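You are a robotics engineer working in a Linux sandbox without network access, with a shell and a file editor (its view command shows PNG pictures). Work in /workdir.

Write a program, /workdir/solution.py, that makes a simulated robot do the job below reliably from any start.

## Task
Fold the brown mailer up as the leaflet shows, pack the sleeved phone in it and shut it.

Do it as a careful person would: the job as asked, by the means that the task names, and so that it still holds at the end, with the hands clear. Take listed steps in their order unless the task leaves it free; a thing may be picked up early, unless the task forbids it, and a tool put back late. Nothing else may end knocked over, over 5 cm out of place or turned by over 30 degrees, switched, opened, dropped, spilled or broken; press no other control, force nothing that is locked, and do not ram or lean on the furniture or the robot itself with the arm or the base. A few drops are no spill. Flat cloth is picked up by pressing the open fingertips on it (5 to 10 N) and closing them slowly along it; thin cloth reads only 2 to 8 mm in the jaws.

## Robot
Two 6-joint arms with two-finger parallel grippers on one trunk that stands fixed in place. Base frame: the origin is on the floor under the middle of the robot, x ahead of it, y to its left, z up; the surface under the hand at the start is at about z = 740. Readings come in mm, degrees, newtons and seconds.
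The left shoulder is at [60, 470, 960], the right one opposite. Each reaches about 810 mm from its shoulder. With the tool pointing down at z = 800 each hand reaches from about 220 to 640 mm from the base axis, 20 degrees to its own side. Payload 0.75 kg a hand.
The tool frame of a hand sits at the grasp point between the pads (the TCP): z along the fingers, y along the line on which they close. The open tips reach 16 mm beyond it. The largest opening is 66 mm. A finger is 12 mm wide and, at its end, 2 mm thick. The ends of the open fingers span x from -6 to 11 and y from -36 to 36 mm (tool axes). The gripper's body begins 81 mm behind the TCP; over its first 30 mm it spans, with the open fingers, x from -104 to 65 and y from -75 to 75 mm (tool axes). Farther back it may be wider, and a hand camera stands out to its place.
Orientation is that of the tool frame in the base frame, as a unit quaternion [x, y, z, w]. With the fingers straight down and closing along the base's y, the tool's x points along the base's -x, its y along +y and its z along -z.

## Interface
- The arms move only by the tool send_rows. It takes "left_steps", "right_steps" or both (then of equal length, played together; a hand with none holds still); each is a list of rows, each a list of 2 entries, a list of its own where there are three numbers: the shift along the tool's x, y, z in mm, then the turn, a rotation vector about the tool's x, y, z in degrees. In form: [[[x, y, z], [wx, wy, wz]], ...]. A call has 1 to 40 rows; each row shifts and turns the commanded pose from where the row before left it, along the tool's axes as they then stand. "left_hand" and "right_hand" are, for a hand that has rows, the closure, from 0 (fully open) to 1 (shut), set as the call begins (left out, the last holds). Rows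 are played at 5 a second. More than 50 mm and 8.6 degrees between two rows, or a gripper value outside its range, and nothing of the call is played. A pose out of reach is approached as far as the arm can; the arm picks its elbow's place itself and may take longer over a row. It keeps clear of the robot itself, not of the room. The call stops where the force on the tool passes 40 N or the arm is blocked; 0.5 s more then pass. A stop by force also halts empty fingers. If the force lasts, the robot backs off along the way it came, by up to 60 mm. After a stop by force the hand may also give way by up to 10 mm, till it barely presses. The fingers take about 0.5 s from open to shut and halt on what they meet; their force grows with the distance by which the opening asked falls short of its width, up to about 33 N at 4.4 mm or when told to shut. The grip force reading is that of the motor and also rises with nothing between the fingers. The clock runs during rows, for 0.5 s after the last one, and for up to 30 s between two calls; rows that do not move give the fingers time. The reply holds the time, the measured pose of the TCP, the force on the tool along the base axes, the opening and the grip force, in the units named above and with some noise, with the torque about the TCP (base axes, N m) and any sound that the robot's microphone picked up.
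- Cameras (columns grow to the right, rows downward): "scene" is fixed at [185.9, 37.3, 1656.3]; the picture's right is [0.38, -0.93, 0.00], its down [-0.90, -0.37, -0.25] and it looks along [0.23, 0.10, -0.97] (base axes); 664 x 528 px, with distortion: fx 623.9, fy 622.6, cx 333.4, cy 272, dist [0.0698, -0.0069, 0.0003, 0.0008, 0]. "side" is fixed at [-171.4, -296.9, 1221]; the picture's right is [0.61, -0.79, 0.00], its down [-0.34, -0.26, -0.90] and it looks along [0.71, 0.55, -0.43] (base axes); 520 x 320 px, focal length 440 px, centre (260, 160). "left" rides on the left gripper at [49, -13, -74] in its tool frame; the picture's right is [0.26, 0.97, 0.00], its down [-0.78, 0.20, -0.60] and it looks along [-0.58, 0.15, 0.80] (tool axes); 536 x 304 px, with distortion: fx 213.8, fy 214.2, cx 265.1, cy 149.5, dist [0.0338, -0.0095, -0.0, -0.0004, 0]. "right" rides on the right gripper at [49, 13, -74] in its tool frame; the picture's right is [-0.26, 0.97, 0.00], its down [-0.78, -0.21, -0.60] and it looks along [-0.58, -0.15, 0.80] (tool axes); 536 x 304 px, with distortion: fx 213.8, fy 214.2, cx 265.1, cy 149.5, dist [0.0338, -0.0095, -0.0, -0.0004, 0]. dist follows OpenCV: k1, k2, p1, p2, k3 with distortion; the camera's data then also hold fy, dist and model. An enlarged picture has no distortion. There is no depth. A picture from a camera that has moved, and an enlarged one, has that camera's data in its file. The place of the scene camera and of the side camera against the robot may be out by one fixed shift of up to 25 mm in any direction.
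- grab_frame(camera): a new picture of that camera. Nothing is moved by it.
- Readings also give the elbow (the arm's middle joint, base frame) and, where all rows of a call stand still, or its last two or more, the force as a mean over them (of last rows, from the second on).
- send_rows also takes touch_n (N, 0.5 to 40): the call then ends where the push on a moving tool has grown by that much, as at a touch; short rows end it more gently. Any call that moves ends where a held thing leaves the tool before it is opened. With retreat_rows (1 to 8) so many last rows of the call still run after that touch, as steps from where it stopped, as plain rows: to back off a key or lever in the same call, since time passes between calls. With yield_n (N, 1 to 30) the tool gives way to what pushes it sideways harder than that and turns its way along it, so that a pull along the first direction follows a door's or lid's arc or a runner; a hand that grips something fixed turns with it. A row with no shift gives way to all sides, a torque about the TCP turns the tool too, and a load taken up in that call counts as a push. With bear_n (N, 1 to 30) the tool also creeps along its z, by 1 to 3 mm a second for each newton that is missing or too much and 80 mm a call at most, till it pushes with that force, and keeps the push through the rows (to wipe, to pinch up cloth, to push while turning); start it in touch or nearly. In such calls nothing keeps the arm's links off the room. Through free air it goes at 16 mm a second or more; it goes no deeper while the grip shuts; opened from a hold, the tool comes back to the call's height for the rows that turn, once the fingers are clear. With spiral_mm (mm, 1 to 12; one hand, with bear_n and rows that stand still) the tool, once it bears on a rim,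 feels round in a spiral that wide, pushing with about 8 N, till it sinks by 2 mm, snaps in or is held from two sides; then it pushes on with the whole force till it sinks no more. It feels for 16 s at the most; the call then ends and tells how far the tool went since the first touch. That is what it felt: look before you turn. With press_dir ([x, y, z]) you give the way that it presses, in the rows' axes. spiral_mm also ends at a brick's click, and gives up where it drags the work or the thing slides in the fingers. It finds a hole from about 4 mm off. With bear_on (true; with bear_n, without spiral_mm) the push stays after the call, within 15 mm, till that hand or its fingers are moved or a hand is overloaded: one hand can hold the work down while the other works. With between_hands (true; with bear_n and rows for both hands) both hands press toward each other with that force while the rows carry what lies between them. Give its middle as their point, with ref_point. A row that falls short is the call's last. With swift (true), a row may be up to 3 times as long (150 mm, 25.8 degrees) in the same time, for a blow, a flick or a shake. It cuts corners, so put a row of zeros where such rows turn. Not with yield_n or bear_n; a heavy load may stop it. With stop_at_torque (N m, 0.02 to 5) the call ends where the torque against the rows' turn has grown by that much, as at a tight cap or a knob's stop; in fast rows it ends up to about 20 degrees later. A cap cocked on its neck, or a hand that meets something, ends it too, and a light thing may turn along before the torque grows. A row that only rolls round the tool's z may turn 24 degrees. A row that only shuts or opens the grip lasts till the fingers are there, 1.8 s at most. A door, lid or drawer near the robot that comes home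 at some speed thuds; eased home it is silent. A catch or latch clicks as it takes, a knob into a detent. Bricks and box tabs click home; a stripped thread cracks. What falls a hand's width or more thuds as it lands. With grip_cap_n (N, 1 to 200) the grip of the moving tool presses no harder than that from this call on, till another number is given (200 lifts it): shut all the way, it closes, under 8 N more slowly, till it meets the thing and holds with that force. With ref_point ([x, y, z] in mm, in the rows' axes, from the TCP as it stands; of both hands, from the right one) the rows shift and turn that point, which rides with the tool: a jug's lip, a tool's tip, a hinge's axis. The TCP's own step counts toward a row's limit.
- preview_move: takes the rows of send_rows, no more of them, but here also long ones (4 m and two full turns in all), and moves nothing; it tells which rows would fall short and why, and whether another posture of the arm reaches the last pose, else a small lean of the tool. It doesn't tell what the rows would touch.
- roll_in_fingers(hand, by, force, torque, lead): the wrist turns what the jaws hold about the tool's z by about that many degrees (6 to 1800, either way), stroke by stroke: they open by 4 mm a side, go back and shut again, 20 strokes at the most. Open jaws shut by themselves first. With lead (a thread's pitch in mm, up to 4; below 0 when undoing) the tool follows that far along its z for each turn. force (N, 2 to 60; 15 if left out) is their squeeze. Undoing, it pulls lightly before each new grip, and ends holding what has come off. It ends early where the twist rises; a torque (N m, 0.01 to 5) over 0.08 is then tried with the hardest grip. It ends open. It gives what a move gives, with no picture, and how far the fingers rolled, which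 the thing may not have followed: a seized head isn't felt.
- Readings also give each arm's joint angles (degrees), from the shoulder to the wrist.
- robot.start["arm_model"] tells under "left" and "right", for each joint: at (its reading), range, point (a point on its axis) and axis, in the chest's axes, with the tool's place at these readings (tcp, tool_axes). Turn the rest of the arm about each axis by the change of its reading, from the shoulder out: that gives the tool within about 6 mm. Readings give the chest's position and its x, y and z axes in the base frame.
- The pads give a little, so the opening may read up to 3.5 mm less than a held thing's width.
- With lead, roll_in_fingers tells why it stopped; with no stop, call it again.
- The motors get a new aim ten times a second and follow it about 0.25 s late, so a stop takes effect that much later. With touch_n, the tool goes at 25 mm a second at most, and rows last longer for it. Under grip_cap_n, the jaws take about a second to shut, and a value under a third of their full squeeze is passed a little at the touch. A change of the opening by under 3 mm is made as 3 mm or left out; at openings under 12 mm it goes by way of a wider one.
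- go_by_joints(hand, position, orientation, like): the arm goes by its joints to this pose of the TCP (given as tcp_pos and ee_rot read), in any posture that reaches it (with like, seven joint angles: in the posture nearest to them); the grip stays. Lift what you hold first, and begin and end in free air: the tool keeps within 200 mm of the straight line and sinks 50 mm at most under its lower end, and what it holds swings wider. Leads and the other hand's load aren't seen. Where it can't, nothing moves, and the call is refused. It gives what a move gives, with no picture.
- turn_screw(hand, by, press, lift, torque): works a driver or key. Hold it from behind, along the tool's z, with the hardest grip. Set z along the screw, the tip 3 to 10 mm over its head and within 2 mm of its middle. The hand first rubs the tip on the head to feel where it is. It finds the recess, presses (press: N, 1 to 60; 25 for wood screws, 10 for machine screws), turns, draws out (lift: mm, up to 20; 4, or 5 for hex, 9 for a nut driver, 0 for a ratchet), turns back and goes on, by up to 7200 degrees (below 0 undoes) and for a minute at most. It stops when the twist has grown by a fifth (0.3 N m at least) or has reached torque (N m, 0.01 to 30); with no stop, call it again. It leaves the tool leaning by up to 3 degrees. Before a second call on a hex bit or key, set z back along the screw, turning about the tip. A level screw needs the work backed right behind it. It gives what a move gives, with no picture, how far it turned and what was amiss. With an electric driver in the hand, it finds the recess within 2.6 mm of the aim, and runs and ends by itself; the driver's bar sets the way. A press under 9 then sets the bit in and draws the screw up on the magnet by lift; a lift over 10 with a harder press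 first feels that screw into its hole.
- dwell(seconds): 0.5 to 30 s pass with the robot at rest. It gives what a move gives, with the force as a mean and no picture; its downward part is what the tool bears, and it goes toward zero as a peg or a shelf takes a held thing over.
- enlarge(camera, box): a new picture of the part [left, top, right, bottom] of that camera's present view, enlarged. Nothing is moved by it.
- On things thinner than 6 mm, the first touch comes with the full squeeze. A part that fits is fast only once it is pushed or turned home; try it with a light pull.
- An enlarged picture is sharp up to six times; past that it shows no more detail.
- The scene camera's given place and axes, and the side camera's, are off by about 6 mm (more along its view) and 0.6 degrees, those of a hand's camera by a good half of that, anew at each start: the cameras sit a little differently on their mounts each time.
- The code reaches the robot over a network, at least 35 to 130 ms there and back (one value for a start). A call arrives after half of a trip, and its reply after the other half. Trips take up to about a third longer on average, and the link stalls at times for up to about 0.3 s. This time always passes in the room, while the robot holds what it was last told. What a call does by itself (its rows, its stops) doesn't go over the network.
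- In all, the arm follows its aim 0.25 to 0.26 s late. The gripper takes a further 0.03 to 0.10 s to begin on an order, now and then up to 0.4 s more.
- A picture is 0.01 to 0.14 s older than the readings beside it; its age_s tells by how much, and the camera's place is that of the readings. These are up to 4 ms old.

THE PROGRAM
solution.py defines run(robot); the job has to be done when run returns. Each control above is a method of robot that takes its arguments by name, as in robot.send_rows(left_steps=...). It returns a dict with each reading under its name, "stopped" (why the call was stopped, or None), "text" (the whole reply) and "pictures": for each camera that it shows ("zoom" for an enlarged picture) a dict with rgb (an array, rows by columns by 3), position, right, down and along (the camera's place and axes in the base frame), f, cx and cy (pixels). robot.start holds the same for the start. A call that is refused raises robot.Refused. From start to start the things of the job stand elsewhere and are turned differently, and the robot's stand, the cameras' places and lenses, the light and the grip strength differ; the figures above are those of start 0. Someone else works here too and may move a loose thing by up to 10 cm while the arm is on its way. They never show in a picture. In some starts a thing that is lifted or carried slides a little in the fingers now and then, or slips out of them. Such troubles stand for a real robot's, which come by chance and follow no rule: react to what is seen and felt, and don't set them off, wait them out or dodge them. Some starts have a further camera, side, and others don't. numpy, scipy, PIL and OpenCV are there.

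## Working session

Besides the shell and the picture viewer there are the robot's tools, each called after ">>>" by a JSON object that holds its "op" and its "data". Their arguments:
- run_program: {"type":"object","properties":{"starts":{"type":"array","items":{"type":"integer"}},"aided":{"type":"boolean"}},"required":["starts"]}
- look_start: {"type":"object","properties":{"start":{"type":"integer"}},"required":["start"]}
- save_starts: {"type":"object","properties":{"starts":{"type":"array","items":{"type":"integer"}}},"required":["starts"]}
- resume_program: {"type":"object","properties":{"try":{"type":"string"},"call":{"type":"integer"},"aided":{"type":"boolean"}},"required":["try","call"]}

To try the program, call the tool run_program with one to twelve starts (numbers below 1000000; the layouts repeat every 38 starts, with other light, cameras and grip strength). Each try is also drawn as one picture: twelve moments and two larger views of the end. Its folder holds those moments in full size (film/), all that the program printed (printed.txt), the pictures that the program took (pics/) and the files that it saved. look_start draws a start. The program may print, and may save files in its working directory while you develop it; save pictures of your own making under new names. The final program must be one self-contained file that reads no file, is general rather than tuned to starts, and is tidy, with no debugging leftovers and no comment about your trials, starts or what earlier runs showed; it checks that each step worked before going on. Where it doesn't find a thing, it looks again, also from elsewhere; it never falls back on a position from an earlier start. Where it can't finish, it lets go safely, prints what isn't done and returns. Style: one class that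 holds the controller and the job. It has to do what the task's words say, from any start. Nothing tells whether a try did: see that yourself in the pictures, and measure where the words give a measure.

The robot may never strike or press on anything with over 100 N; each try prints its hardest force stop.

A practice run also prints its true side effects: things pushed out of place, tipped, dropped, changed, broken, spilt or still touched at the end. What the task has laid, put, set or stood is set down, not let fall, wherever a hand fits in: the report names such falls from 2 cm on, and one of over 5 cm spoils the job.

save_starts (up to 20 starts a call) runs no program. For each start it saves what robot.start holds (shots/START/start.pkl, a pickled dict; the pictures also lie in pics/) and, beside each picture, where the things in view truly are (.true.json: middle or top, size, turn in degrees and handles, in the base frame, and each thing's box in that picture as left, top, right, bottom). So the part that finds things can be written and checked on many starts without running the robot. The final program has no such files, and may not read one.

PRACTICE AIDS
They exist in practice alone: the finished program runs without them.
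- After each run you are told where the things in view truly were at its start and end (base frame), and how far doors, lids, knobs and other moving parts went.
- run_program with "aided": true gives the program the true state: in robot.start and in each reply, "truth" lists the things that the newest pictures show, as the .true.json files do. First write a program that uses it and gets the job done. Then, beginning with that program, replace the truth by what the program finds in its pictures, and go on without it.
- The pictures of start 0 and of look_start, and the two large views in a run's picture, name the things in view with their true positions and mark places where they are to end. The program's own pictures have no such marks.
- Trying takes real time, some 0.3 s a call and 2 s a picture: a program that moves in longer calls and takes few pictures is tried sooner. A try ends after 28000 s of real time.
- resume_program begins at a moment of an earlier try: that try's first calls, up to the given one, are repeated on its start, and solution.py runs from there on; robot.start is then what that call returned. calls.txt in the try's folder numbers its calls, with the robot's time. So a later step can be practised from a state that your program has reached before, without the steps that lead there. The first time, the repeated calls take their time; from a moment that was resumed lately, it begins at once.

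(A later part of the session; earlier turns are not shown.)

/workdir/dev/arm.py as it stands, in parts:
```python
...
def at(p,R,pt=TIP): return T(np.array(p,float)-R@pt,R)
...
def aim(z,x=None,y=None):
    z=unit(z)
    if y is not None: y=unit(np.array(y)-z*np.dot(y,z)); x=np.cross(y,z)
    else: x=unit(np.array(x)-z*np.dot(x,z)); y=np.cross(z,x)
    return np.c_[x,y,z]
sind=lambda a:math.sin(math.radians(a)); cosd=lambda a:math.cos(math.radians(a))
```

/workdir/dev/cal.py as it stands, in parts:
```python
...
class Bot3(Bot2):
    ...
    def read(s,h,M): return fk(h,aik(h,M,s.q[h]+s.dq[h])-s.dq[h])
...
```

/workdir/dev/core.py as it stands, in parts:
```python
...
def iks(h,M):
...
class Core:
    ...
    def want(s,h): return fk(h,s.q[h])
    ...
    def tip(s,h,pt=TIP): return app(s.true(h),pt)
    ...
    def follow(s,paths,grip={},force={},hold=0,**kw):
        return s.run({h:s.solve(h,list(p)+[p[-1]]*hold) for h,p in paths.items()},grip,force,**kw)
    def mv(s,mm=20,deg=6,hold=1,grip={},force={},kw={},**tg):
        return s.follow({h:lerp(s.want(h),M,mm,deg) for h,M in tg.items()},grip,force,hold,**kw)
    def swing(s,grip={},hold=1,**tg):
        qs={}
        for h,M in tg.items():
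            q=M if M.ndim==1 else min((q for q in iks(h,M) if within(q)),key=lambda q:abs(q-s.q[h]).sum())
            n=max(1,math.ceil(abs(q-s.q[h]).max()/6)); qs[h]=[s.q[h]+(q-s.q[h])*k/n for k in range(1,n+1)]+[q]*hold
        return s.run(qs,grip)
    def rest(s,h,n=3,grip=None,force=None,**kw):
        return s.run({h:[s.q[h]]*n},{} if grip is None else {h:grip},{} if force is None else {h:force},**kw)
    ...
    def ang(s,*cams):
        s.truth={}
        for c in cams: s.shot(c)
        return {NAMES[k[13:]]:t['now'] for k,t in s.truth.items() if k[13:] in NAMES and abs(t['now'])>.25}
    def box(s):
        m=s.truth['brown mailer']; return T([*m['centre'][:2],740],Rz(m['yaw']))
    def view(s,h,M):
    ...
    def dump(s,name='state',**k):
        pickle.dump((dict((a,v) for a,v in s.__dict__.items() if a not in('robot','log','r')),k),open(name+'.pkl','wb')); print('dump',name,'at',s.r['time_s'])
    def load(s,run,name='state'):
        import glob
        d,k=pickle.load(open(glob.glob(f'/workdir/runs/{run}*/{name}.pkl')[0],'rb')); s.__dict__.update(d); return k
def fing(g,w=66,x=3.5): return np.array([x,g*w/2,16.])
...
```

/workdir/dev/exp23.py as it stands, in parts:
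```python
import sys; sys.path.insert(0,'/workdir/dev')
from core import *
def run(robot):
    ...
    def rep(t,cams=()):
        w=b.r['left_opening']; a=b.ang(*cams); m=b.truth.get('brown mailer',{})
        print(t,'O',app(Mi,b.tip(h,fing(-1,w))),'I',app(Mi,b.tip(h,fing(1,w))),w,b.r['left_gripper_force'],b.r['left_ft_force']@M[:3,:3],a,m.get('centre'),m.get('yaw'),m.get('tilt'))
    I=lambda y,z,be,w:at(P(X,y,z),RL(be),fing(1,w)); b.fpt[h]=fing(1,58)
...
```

View /workdir/v.png

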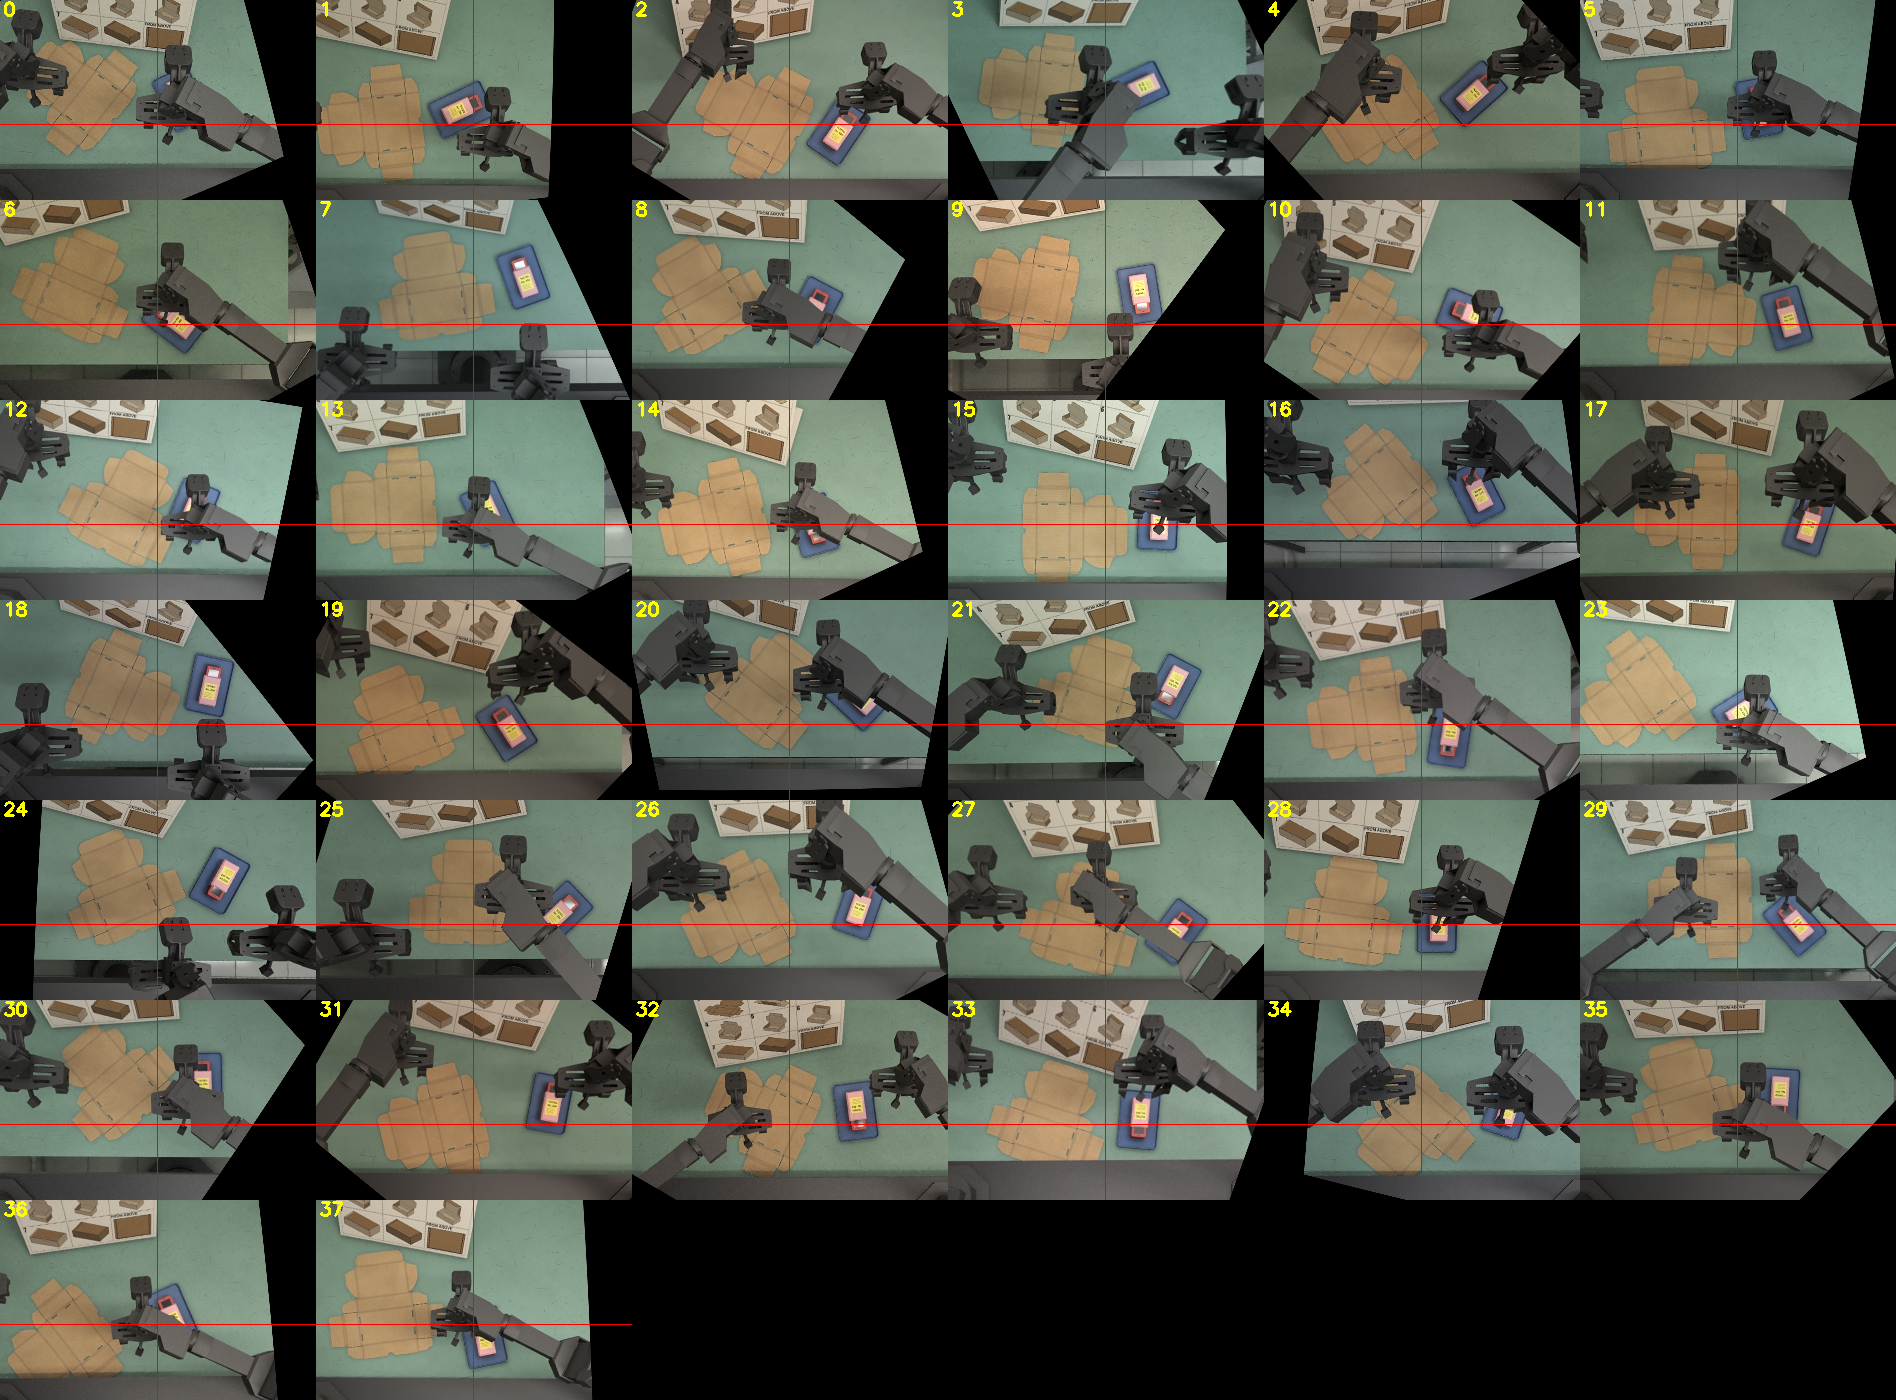

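```bash
cd /workdir && cat > solution.py <<'EOF'
import sys; sys.path.insert(0,'/workdir/dev')
from core import *
def run(robot):
    b=Core(robot); k=b.load('015'); M=k['M']; P=lambda x,y,z:app(M,[x,y,z]); D=lambda *v:M[:3,:3]@np.array(v,float); Mi=inv(M); h='left'
    RL=lambda be:aim(D(0,sind(be),-cosd(be)),x=D(-1,0,0)); X=-35
    def rep(t,cams=(h,)):
        w=b.r['left_opening']; a=b.ang(*cams); m=b.truth.get('brown mailer',{})
        print(t,'O',app(Mi,b.tip(h,fing(-1,w)))[1:],'I',app(Mi,b.tip(h,fing(1,w)))[1:],w,b.r['left_gripper_force'],b.r['left_ft_force']@M[:3,:3],a.get('front'),m.get('centre'),m.get('yaw'),m.get('tilt'))
        return a.get('front',0)
    I=lambda y,z,be,w:at(P(X,y,z),RL(be),fing(1,w)); b.fpt[h]=fing(1,58)
    b.swing(left=I(-40,40,2,62),grip={h:62})
    b.mv(left=I(-40,8,2.5,62),mm=10); b.mv(left=I(-40,2.8,2.5,62),mm=2,hold=2)
    b.rest(h,4,force=[0,0,-10])
    b.rest(h,8,grip=0,grip_cap_n=13); rep('pinch'); w=b.r['left_opening']; y=app(Mi,b.tip(h,fing(1,w)))[1]
    for phi,cap in ((6,15),(12,18),(20,20),(28,20),(36,20)):
        b.follow({h:[I(y,2.8,-t,w) for t in np.linspace(phi-6,phi,6)[1:]]},hold=1,grip_cap_n=cap); rep(phi)
    b.follow({h:[I(y,2.8,-t,w) for t in np.linspace(34,22,6)]},hold=1); rep('back')
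    b.rest(h,4,force=[0,0,0]); b.mv(left=I(y,10,-20,66),grip={h:66}); rep('open')
    b.mv(left=I(y,3,0,66),mm=3,deg=3); b.rest(h,4,force=[0,0,-10])
    b.rest(h,8,grip=0,grip_cap_n=15); rep('pinch2'); w=b.r['left_opening']; y=app(Mi,b.tip(h,fing(1,w)))[1]
    for phi,cap in ((12,20),(24,20),(34,20)):
        b.follow({h:[I(y,2.8,-t,w) for t in np.linspace(phi-10,phi,6)]},hold=1,grip_cap_n=cap); rep(phi)
    b.dump(M=M)
EOF
```

```text
(no output)
```

>>> {"op": "resume_program", "data": {"try": "015_start25", "call": 32, "aided": true}}

```text
start 25: the program ran to its end; ended at 106 s after 31 calls; force stops 0; side effects: return box front is still touched; picture: runs/024_start25/film.png
truly, at the start (base frame, mm): brown mailer middle [374.0, 25.0, 741.0], turned -91.0 degrees; sleeved phone middle [375.0, -280.0, 756.0], turned -137.0 degrees; brown mailer inside top [378.0, 25.0, 743.0], turned -91.0 degrees; brown mailer right inner wall middle [370.0, -142.0, 741.0], turned to 0.0 degrees (shut 90.0, open 0.0); brown mailer right wall top middle [371.0, -117.0, 741.0], turned to 0.0 degrees (shut 90.0, open 0.0); blue parts tray middle [375.0, -280.0, 745.0], turned -137.0 degrees; brown mailer right outer wall middle [371.0, -91.0, 741.0], turned to 0.0 degrees (shut 90.0, open 0.0); brown mailer right front ear middle [296.0, -86.0, 741.0], turned to -0.0 degrees (shut 90.0, open 0.0); brown mailer right back ear middle [446.0, -90.0, 741.0], turned to 0.0 degrees (shut 90.0, open 0.0); brown mailer front wall middle [298.0, 27.0, 741.0], turned to 0.0 degrees (shut 90.0, open 0.0); brown mailer left front ear middle [301.0, 140.0, 741.0], turned to -0.0 degrees (shut 90.0, open 0.0); brown mailer left outer wall middle [377.0, 141.0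, 741.0], turned to 0.0 degrees (shut 90.0, open 0.0); brown mailer left wall top middle [377.0, 167.0, 741.0], turned to 0.0 degrees (shut 90.0, open 0.0); brown mailer right lid wing middle [525.0, -76.0, 741.0], turned to 0.0 degrees (shut 90.0, open 0.0); brown mailer left inner wall middle [378.0, 192.0, 741.0], turned to 0.0 degrees (shut 90.0, open 0.0); brown mailer back wall middle [451.0, 23.0, 741.0], turned to -0.0 degrees (shut 90.0, open 0.0)
truly, at the end (base frame, mm): brown mailer middle [365.0, 28.0, 742.0], turned -90.0 degrees; sleeved phone middle [375.0, -280.0, 756.0], turned -137.0 degrees; brown mailer inside top [369.0, 28.0, 743.0], turned -90.0 degrees; brown mailer front wall middle [289.0, 28.0, 741.0], turned to 0.0 degrees (shut 90.0, open 0.0); brown mailer left front ear middle [290.0, 141.0, 742.0], turned to 0.1 degrees (shut 90.0, open 0.0); brown mailer left outer wall middle [365.0, 144.0, 742.0], turned to 0.3 degrees (shut 90.0, open 0.0); brown mailer left wall top middle [365.0, 170.0, 742.0], turned to -0.0 degrees (shut 90.0, open 0.0); brown mailer back wall middle [442.0, 28.0, 742.0], turned to -0.0 degrees (shut 90.0, open 0.0); brown mailer right front ear middle [289.0, -85.0, 742.0], turned to 0.0 degrees (shut 90.0, open 0.0); brown mailer left inner wall middle [365.0, 195.0, 742.0], turned to -0.0 degrees (shut 90.0, open 0.0); brown mailer left back ear middle [441.0, 141.0, 742.0], turned to 0.1 degrees (shut 90.0, open 0.0); brown mailer right outer wall middle [365.0, -88.0, 742.0], turned to 0.0 degrees (shut 90.0, open 0.0); brown mailer right wall top middle [365.0, -114.0, 742.0], turned to -0.0 degrees (shut 90.0, open 0.0); brown mailer right back ear middle [440.0, -85.0, 742.0], turned to 0.1 degrees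 (shut 90.0, open 0.0); brown mailer right inner wall middle [365.0, -139.0, 742.0], turned to -0.0 degrees (shut 90.0, open 0.0); brown mailer lid middle [516.0, 28.0, 742.0], turned to 0.0 degrees (shut 90.0, open 0.0)
truly, parts that move: brown mailer right inner wall turns from 90 (shut) to 0 (open) degrees: 0 at the start, 0 to 0 on the way, -0 at the end; brown mailer right wall top turns from 90 (shut) to 0 (open) degrees: 0 at the start, 0 to 0 on the way, -0 at the end; brown mailer right outer wall turns from 90 (shut) to 0 (open) degrees: 0 at the start, 0 to 0.2 on the way, 0 at the end; brown mailer right front ear turns from 90 (shut) to 0 (open) degrees: -0 at the start, -0 to -0 on the way, 0 at the end; brown mailer right back ear turns from 90 (shut) to 0 (open) degrees: 0 at the start, 0 to 0.1 on the way, 0.1 at the end; brown mailer front wall turns from 90 (shut) to 0 (open) degrees: 0 at the start, 0 to 10 on the way, 0 at the end; brown mailer left front ear turns from 90 (shut) to 0 (open) degrees: -0 at the start, -0 to 0.1 on the way, 0.1 at the end; brown mailer left outer wall turns from 90 (shut) to 0 (open) degrees: 0 at the start, 0 to 0.5 on the way, 0.3 at the end
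pinch O [-101.5    0.3] I [-44.1   2.6] 57.4 12.0 [ 1.8  0.4 18.8] None [372.0, 25.0, 741.0] -91.0 0
6 O [-100.1    8.5] I [-51.2   3. ] 49.2 12.4 [-8.9 -7.9 16.5] 10.0 [373.0, 25.0, 741.0] -91.0 0
12 O [-78.5   6.2] I [-65.1   3.3] 13.7 0.0 [-0.4  0.6  7.6] None [368.0, 26.0, 742.0] -91.0 0
20 O [-73.1   3.2] I [-73.1   3.2] 0.0 26.2 [-7.  -6.3  4.7] None [360.0, 28.0, 742.0] -90.0 0
28 O [-71.9   3.3] I [-71.9   3.3] 0.0 25.2 [-6.6 -7.1  1.7] None [360.0, 28.0, 742.0] -90.0 0
36 O [-68.7   6.4] I [-68.7   6.4] 0.0 26.1 [-8.4 -7.9  1.8] None [360.0, 28.0, 742.0] -90.0 0
back O [-73.6   3.8] I [-73.6   3.8] 0.0 25.7 [ 7.5  6.6 -2.9] None [359.0, 28.0, 742.0] -90.0 0
open O [-106.6   31.4] I [-44.5   8.9] 66.0 0.2 [ 7.5  6.2 -2.5] None [359.0, 28.0, 742.0] -90.0 0
pinch2 O [-80.7   3.4] I [-80.7   3.4] 0.0 25.0 [-1.8 -1.   0.9] None [365.0, 28.0, 742.0] -90.0 0
12 O [-81.1   2.9] I [-81.1   2.9] 0.0 25.7 [-8.5 -5.2 16.7] None [365.0, 28.0, 742.0] -90.0 0
24 O [-80.9   2.6] I [-80.9   2.6] 0.0 25.8 [-11.2  -8.3  17.1] None [365.0, 28.0, 742.0] -90.0 0
34 O [-81.1   2.9] I [-81.1   2.9] 0.0 25.8 [-12.8  -8.6  17.4] None [365.0, 28.0, 742.0] -90.0 0
dump state at 106.0
```

```bash
cd /workdir && python3 - <<'EOF'
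s=open('solution.py').read()
a=s.index("    b.rest(h,4,force=[0,0,-10])")
s=s[:a]+"""    b.rest(h,4,force=[0,0,-11])
    w=55; b.rest(h,5,grip=w); rep('pinch')
    for phi,w in ((6,55),(12,52),(20,52),(28,49),(36,49)):
        y=-99+w+2.5
        b.follow({h:[I(y,2.8,-t,w+2) for t in np.linspace(phi-6,phi,6)[1:]]},hold=1,grip={h:w}); rep(phi)
    b.follow({h:[I(y,2.8,-t,w+2) for t in np.linspace(34,22,6)]},hold=1); rep('back')
    b.rest(h,4,force=[0,0,0]); b.mv(left=I(y,10,-20,66),grip={h:66}); rep('open')
    b.dump(M=M)
"""
open('solution.py','w').write(s)
EOF
```

```text
(no output)
```

>>> {"op": "resume_program", "data": {"try": "015_start25", "call": 32, "aided": true}}

```text
start 25: the program ran to its end; ended at 85 s after 21 calls; force stops 0; side effects: none; picture: runs/025_start25/film.png
truly, at the start (base frame, mm): brown mailer middle [374.0, 25.0, 741.0], turned -91.0 degrees; sleeved phone middle [375.0, -280.0, 756.0], turned -137.0 degrees; brown mailer inside top [378.0, 25.0, 743.0], turned -91.0 degrees; brown mailer right inner wall middle [370.0, -142.0, 741.0], turned to 0.0 degrees (shut 90.0, open 0.0); brown mailer right wall top middle [371.0, -117.0, 741.0], turned to 0.0 degrees (shut 90.0, open 0.0); blue parts tray middle [375.0, -280.0, 745.0], turned -137.0 degrees; brown mailer right outer wall middle [371.0, -91.0, 741.0], turned to 0.0 degrees (shut 90.0, open 0.0); brown mailer right front ear middle [296.0, -86.0, 741.0], turned to -0.0 degrees (shut 90.0, open 0.0); brown mailer right back ear middle [446.0, -90.0, 741.0], turned to 0.0 degrees (shut 90.0, open 0.0); brown mailer front wall middle [298.0, 27.0, 741.0], turned to 0.0 degrees (shut 90.0, open 0.0); brown mailer left front ear middle [301.0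, 140.0, 741.0], turned to -0.0 degrees (shut 90.0, open 0.0); brown mailer left outer wall middle [377.0, 141.0, 741.0], turned to 0.0 degrees (shut 90.0, open 0.0); brown mailer left wall top middle [377.0, 167.0, 741.0], turned to 0.0 degrees (shut 90.0, open 0.0); brown mailer right lid wing middle [525.0, -76.0, 741.0], turned to 0.0 degrees (shut 90.0, open 0.0); brown mailer left inner wall middle [378.0, 192.0, 741.0], turned to 0.0 degrees (shut 90.0, open 0.0); brown mailer back wall middle [451.0, 23.0, 741.0], turned to -0.0 degrees (shut 90.0, open 0.0)
truly, at the end (base frame, mm): brown mailer middle [375.0, 23.0, 741.0], turned -91.0 degrees; sleeved phone middle [375.0, -280.0, 756.0], turned -137.0 degrees; brown mailer inside top [379.0, 23.0, 743.0], turned -91.0 degrees; brown mailer front wall middle [299.0, 25.0, 744.0], turned to 6.5 degrees (shut 90.0, open 0.0); brown mailer left front ear middle [303.0, 138.0, 744.0], turned to 0.1 degrees (shut 90.0, open 0.0); brown mailer left outer wall middle [378.0, 139.0, 742.0], turned to 0.1 degrees (shut 90.0, open 0.0); brown mailer left wall top middle [378.0, 165.0, 742.0], turned to -0.0 degrees (shut 90.0, open 0.0); brown mailer right front ear middle [298.0, -88.0, 744.0], turned to -0.0 degrees (shut 90.0, open 0.0); brown mailer left inner wall middle [379.0, 191.0, 742.0], turned to -0.0 degrees (shut 90.0, open 0.0); brown mailer back wall middle [452.0, 22.0, 742.0], turned to 0.0 degrees (shut 90.0, open 0.0); brown mailer right outer wall middle [373.0, -93.0, 742.0], turned to 0.6 degrees (shut 90.0, open 0.0); brown mailer left back ear middle [453.0, 135.0, 742.0], turned to 0.1 degrees (shut 90.0, open 0.0); brown mailer right wall top middle [372.0, -118.0, 742.0], turned to 0.0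 degrees (shut 90.0, open 0.0); brown mailer right back ear middle [448.0, -91.0, 742.0], turned to 0.0 degrees (shut 90.0, open 0.0); brown mailer right inner wall middle [372.0, -144.0, 742.0], turned to -0.0 degrees (shut 90.0, open 0.0); brown mailer lid middle [527.0, 20.0, 742.0], turned to 0.0 degrees (shut 90.0, open 0.0)
truly, parts that move: brown mailer right inner wall turns from 90 (shut) to 0 (open) degrees: 0 at the start, 0 to 0 on the way, -0 at the end; brown mailer right wall top turns from 90 (shut) to 0 (open) degrees: 0 at the start, 0 to 0 on the way, 0 at the end; brown mailer right outer wall turns from 90 (shut) to 0 (open) degrees: 0 at the start, 0 to 0.6 on the way, 0.6 at the end; brown mailer right front ear turns from 90 (shut) to 0 (open) degrees: -0 at the start, -0 to -0 on the way, -0 at the end; brown mailer right back ear turns from 90 (shut) to 0 (open) degrees: 0 at the start, 0 to 0 on the way, 0 at the end; brown mailer front wall turns from 90 (shut) to 0 (open) degrees: 0 at the start, 0 to 18 on the way, 6.5 at the end; brown mailer left front ear turns from 90 (shut) to 0 (open) degrees: -0 at the start, -0 to 0.1 on the way, 0.1 at the end; brown mailer left outer wall turns from 90 (shut) to 0 (open) degrees: 0 at the start, 0 to 0.2 on the way, 0.1 at the end
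pinch O [-101.     0.6] I [-43.7   3. ] 57.3 7.7 [ 0.9  0.8 19.2] None [373.0, 25.0, 741.0] -91.0 0
6 O [-99.9   8.8] I [-43.3   2.9] 56.9 6.8 [-7.5 -6.3 16.8] 10.9 [373.0, 25.0, 741.0] -91.0 0
12 O [-98.6  14.6] I [-44.5   3. ] 55.4 9.8 [-8.8 -7.1 17.3] 18.0 [373.0, 25.0, 741.0] -91.0 0
20 O [-93.1  20.3] I [-44.8   2.9] 51.4 0.1 [-7.3 -4.9 15.4] 6.5 [373.0, 25.0, 741.0] -91.0 0
28 O [-87.8  25.2] I [-45.8   3.1] 47.5 0.0 [-7.6 -3.6 15.7] 6.5 [372.0, 25.0, 741.0] -91.0 0
36 O [-84.   30.9] I [-45.8   3.3] 47.2 0.1 [-8.5 -5.8 15.6] 6.5 [372.0, 25.0, 741.0] -91.0 0
back O [-90.5  21.1] I [-45.6   3.4] 48.3 0.0 [6.6 7.4 5.3] 6.5 [372.0, 25.0, 741.0] -91.0 0
open O [-109.9   31.2] I [-47.9   8.7] 66.0 0.0 [ 7.6  5.9 -2.7] 6.5 [375.0, 23.0, 741.0] -91.0 0
dump state at 85.3
```

```bash
cd /workdir && cp solution.py dev/exp25.py && cat > solution.py <<'EOF'
import sys; sys.path.insert(0,'/workdir/dev')
from core import *
def run(robot):
    b=Core(robot); k=b.load('025'); M=T([375,23,740],Rz(-91)); P=lambda x,y,z:app(M,[x,y,z]); D=lambda *v:M[:3,:3]@np.array(v,float); Mi=inv(M); h='left'
    z=np.array([cosd(55)*.707,cosd(55)*.707,-sind(55)]); R=aim(D(*z),x=D(-1,1,0)); f=fing(-1,66,-2); X=-20; b.fpt[h]=f
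    print(Mi[:3,:3]@R[:,1],iks(h,at(P(X,-100,0),R,f))[0])
    def rep(t,cams=(h,)):
        a=b.ang(*cams); m=b.truth.get('brown mailer',{})
        print(t,app(Mi,b.tip(h,f)),b.r['left_ft_force']@M[:3,:3],a.get('front'),m.get('centre'),m.get('yaw'),m.get('tilt'))
        return a.get('front',0)
    L=lambda y,z:at(P(X,y,z),R,f); Rr=aim(D(-.75,-.1,-.65),x=D(0,-1,0))
    b.mv(left=T([0,0,40])@b.want(h)); b.swing(left=L(-112,40))
    b.swing(right=at(P(0,-15,40),Rr),grip={'right':0}); b.mv(right=at(P(0,-15,6),Rr),left=L(-112,6),mm=8); b.rest('right',4,force=[0,0,-22])
    b.mv(left=L(-108,1.8),mm=2); rep('down'); b.mv(left=L(-93,2),mm=2); rep('under')
    arc=lambda t,r,o=1.4:(-54-r*cosd(t)-o*sind(t),1.4+r*sind(t)-o*cosd(t))
    prev=5
    for top in (30,60,90,110,130,150):
        path=lambda t:L(*arc(t,37,1.4+max(0,60-t)*.05)); F=lambda t:D(0,sind(t),cosd(t))*6
        b.follow({h:[path(t) for t in np.arange(prev,top+1,5)]},hold=2,force={h:F(top)}); rep(top)
        prev=top//3
        b.follow({h:[path(t) for t in np.arange(top,prev-5,-5)]},hold=2,force={h:[0,0,0]}); rep('  back')
        if top==110: robot.dwell(seconds=20); rep('  later')
EOF
grep -c . runs/025_start25/calls.txt; tail -2 runs/025_start25/calls.txt
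```

```text
53
52 85.3 s send_rows
53 85.3 s grab_frame
```

>>> {"op": "resume_program", "data": {"try": "025_start25", "call": 53, "aided": true}}

```text
start 25: the program crashed; ended at 95 s after 4 calls; force stops 0; side effects: none; picture: runs/026_start25/film.png
truly, at the start (base frame, mm): brown mailer middle [374.0, 25.0, 741.0], turned -91.0 degrees; sleeved phone middle [375.0, -280.0, 756.0], turned -137.0 degrees; brown mailer inside top [378.0, 25.0, 743.0], turned -91.0 degrees; brown mailer right inner wall middle [370.0, -142.0, 741.0], turned to 0.0 degrees (shut 90.0, open 0.0); brown mailer right wall top middle [371.0, -117.0, 741.0], turned to 0.0 degrees (shut 90.0, open 0.0); blue parts tray middle [375.0, -280.0, 745.0], turned -137.0 degrees; brown mailer right outer wall middle [371.0, -91.0, 741.0], turned to 0.0 degrees (shut 90.0, open 0.0); brown mailer right front ear middle [296.0, -86.0, 741.0], turned to -0.0 degrees (shut 90.0, open 0.0); brown mailer right back ear middle [446.0, -90.0, 741.0], turned to 0.0 degrees (shut 90.0, open 0.0); brown mailer front wall middle [298.0, 27.0, 741.0], turned to 0.0 degrees (shut 90.0, open 0.0); brown mailer left front ear middle [301.0, 140.0, 741.0], turned to -0.0 degrees (shut 90.0, open 0.0); brown mailer left outer wall middle [377.0, 141.0, 741.0], turned to 0.0 degrees (shut 90.0, open 0.0); brown mailer left wall top middle [377.0, 167.0, 741.0], turned to 0.0 degrees (shut 90.0, open 0.0); brown mailer right lid wing middle [525.0, -76.0, 741.0], turned to 0.0 degrees (shut 90.0, open 0.0); brown mailer left inner wall middle [378.0, 192.0, 741.0], turned to 0.0 degrees (shut 90.0, open 0.0); brown mailer back wall middle [451.0, 23.0, 741.0], turned to -0.0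 degrees (shut 90.0, open 0.0)
truly, at the end (base frame, mm): brown mailer middle [375.0, 23.0, 741.0], turned -91.0 degrees; sleeved phone middle [375.0, -280.0, 756.0], turned -137.0 degrees; brown mailer inside top [379.0, 23.0, 743.0], turned -91.0 degrees; brown mailer front wall middle [299.0, 25.0, 744.0], turned to 6.5 degrees (shut 90.0, open 0.0); brown mailer back wall middle [452.0, 22.0, 742.0], turned to 0.0 degrees (shut 90.0, open 0.0); brown mailer right outer wall middle [373.0, -93.0, 742.0], turned to 0.6 degrees (shut 90.0, open 0.0); brown mailer left front ear middle [303.0, 138.0, 744.0], turned to 0.1 degrees (shut 90.0, open 0.0); brown mailer right front ear middle [298.0, -88.0, 744.0], turned to -0.0 degrees (shut 90.0, open 0.0); brown mailer right wall top middle [372.0, -118.0, 742.0], turned to 0.0 degrees (shut 90.0, open 0.0); brown mailer left outer wall middle [378.0, 139.0, 742.0], turned to 0.1 degrees (shut 90.0, open 0.0); brown mailer right back ear middle [448.0, -91.0, 742.0], turned to 0.0 degrees (shut 90.0, open 0.0); brown mailer left back ear middle [453.0, 135.0, 742.0], turned to 0.1 degrees (shut 90.0, open 0.0); brown mailer right inner wall middle [372.0, -144.0, 742.0], turned to -0.0 degrees (shut 90.0, open 0.0); brown mailer left wall top middle [378.0, 165.0, 742.0], turned to -0.0 degrees (shut 90.0, open 0.0); brown mailer lid middle [527.0, 20.0, 742.0], turned to 0.0 degrees (shut 90.0, open 0.0); brown mailer left inner wall middle [379.0, 191.0, 742.0], turned to -0.0 degrees (shut 90.0, open 0.0)
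truly, parts that move: brown mailer right inner wall turns from 90 (shut) to 0 (open) degrees: 0 at the start, 0 to 0 on the way, -0 at the end; brown mailer right wall top turns from 90 (shut) to 0 (open) degrees: 0 at the start, 0 to 0 on the way, 0 at the end; brown mailer right outer wall turns from 90 (shut) to 0 (open) degrees: 0 at the start, 0 to 0.6 on the way, 0.6 at the end; brown mailer right front ear turns from 90 (shut) to 0 (open) degrees: -0 at the start, -0 to -0 on the way, -0 at the end; brown mailer right back ear turns from 90 (shut) to 0 (open) degrees: 0 at the start, 0 to 0 on the way, 0 at the end; brown mailer front wall turns from 90 (shut) to 0 (open) degrees: 0 at the start, 0 to 18 on the way, 6.5 at the end; brown mailer left front ear turns from 90 (shut) to 0 (open) degrees: -0 at the start, -0 to 0.1 on the way, 0.1 at the end; brown mailer left outer wall turns from 90 (shut) to 0 (open) degrees: 0 at the start, 0 to 0.2 on the way, 0.1 at the end
[0.6 0.6 0.6] [ 67.1  32.6 112.2 -80.4  12.1   7.7]
!! {'left hand out of reach, approached as far as the arm can': "row 3 (row 3: the arm would meet the robot's body; short by 7.0 mm and 0.0 degrees)"}
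STOPPED None [[-0.3, 0.5, 1.2], [-3.7, -4.7, 3.3]]
Traceback (most recent call last):
  File "solution.py", line 13, in run
    b.swing(right=at(P(0,-15,40),Rr),grip={'right':0}); b.mv(right=at(P(0,-15,6),Rr),left=L(-112,6),mm=8); b.rest('right',4,force=[0,0,-22])
                                                        ~~~~^^^^^^^^^^^^^^^^^^^^^^^^^^^^^^^^^^^^^^^^^^^^^
  File "/workdir/dev/core.py", line 77, in mv
    return s.follow({h:lerp(s.want(h),M,mm,deg) for h,M in tg.items()},grip,force,hold,**kw)
           ~~~~~~~~^^^^^^^^^^^^^^^^^^^^^^^^^^^^^^^^^^^^^^^^^^^^^^^^^^^^^^^^^^^^^^^^^^^^^^^^^
  File "/workdir/dev/core.py", line 75, in follow
    return s.run({h:s.solve(h,list(p)+[p[-1]]*hold) for h,p in paths.items()},grip,force,**kw)
           ~~~~~^^^^^^^^^^^^^^^^^^^^^^^^^^^^^^^^^^^^^^^^^^^^^^^^^^^^^^^^^^^^^^^^^^^^^^^^^^^^^^
  File "/workdir/dev/core.py", line 70, in run
    raise Short('stopped')
core.Short: stopped
```

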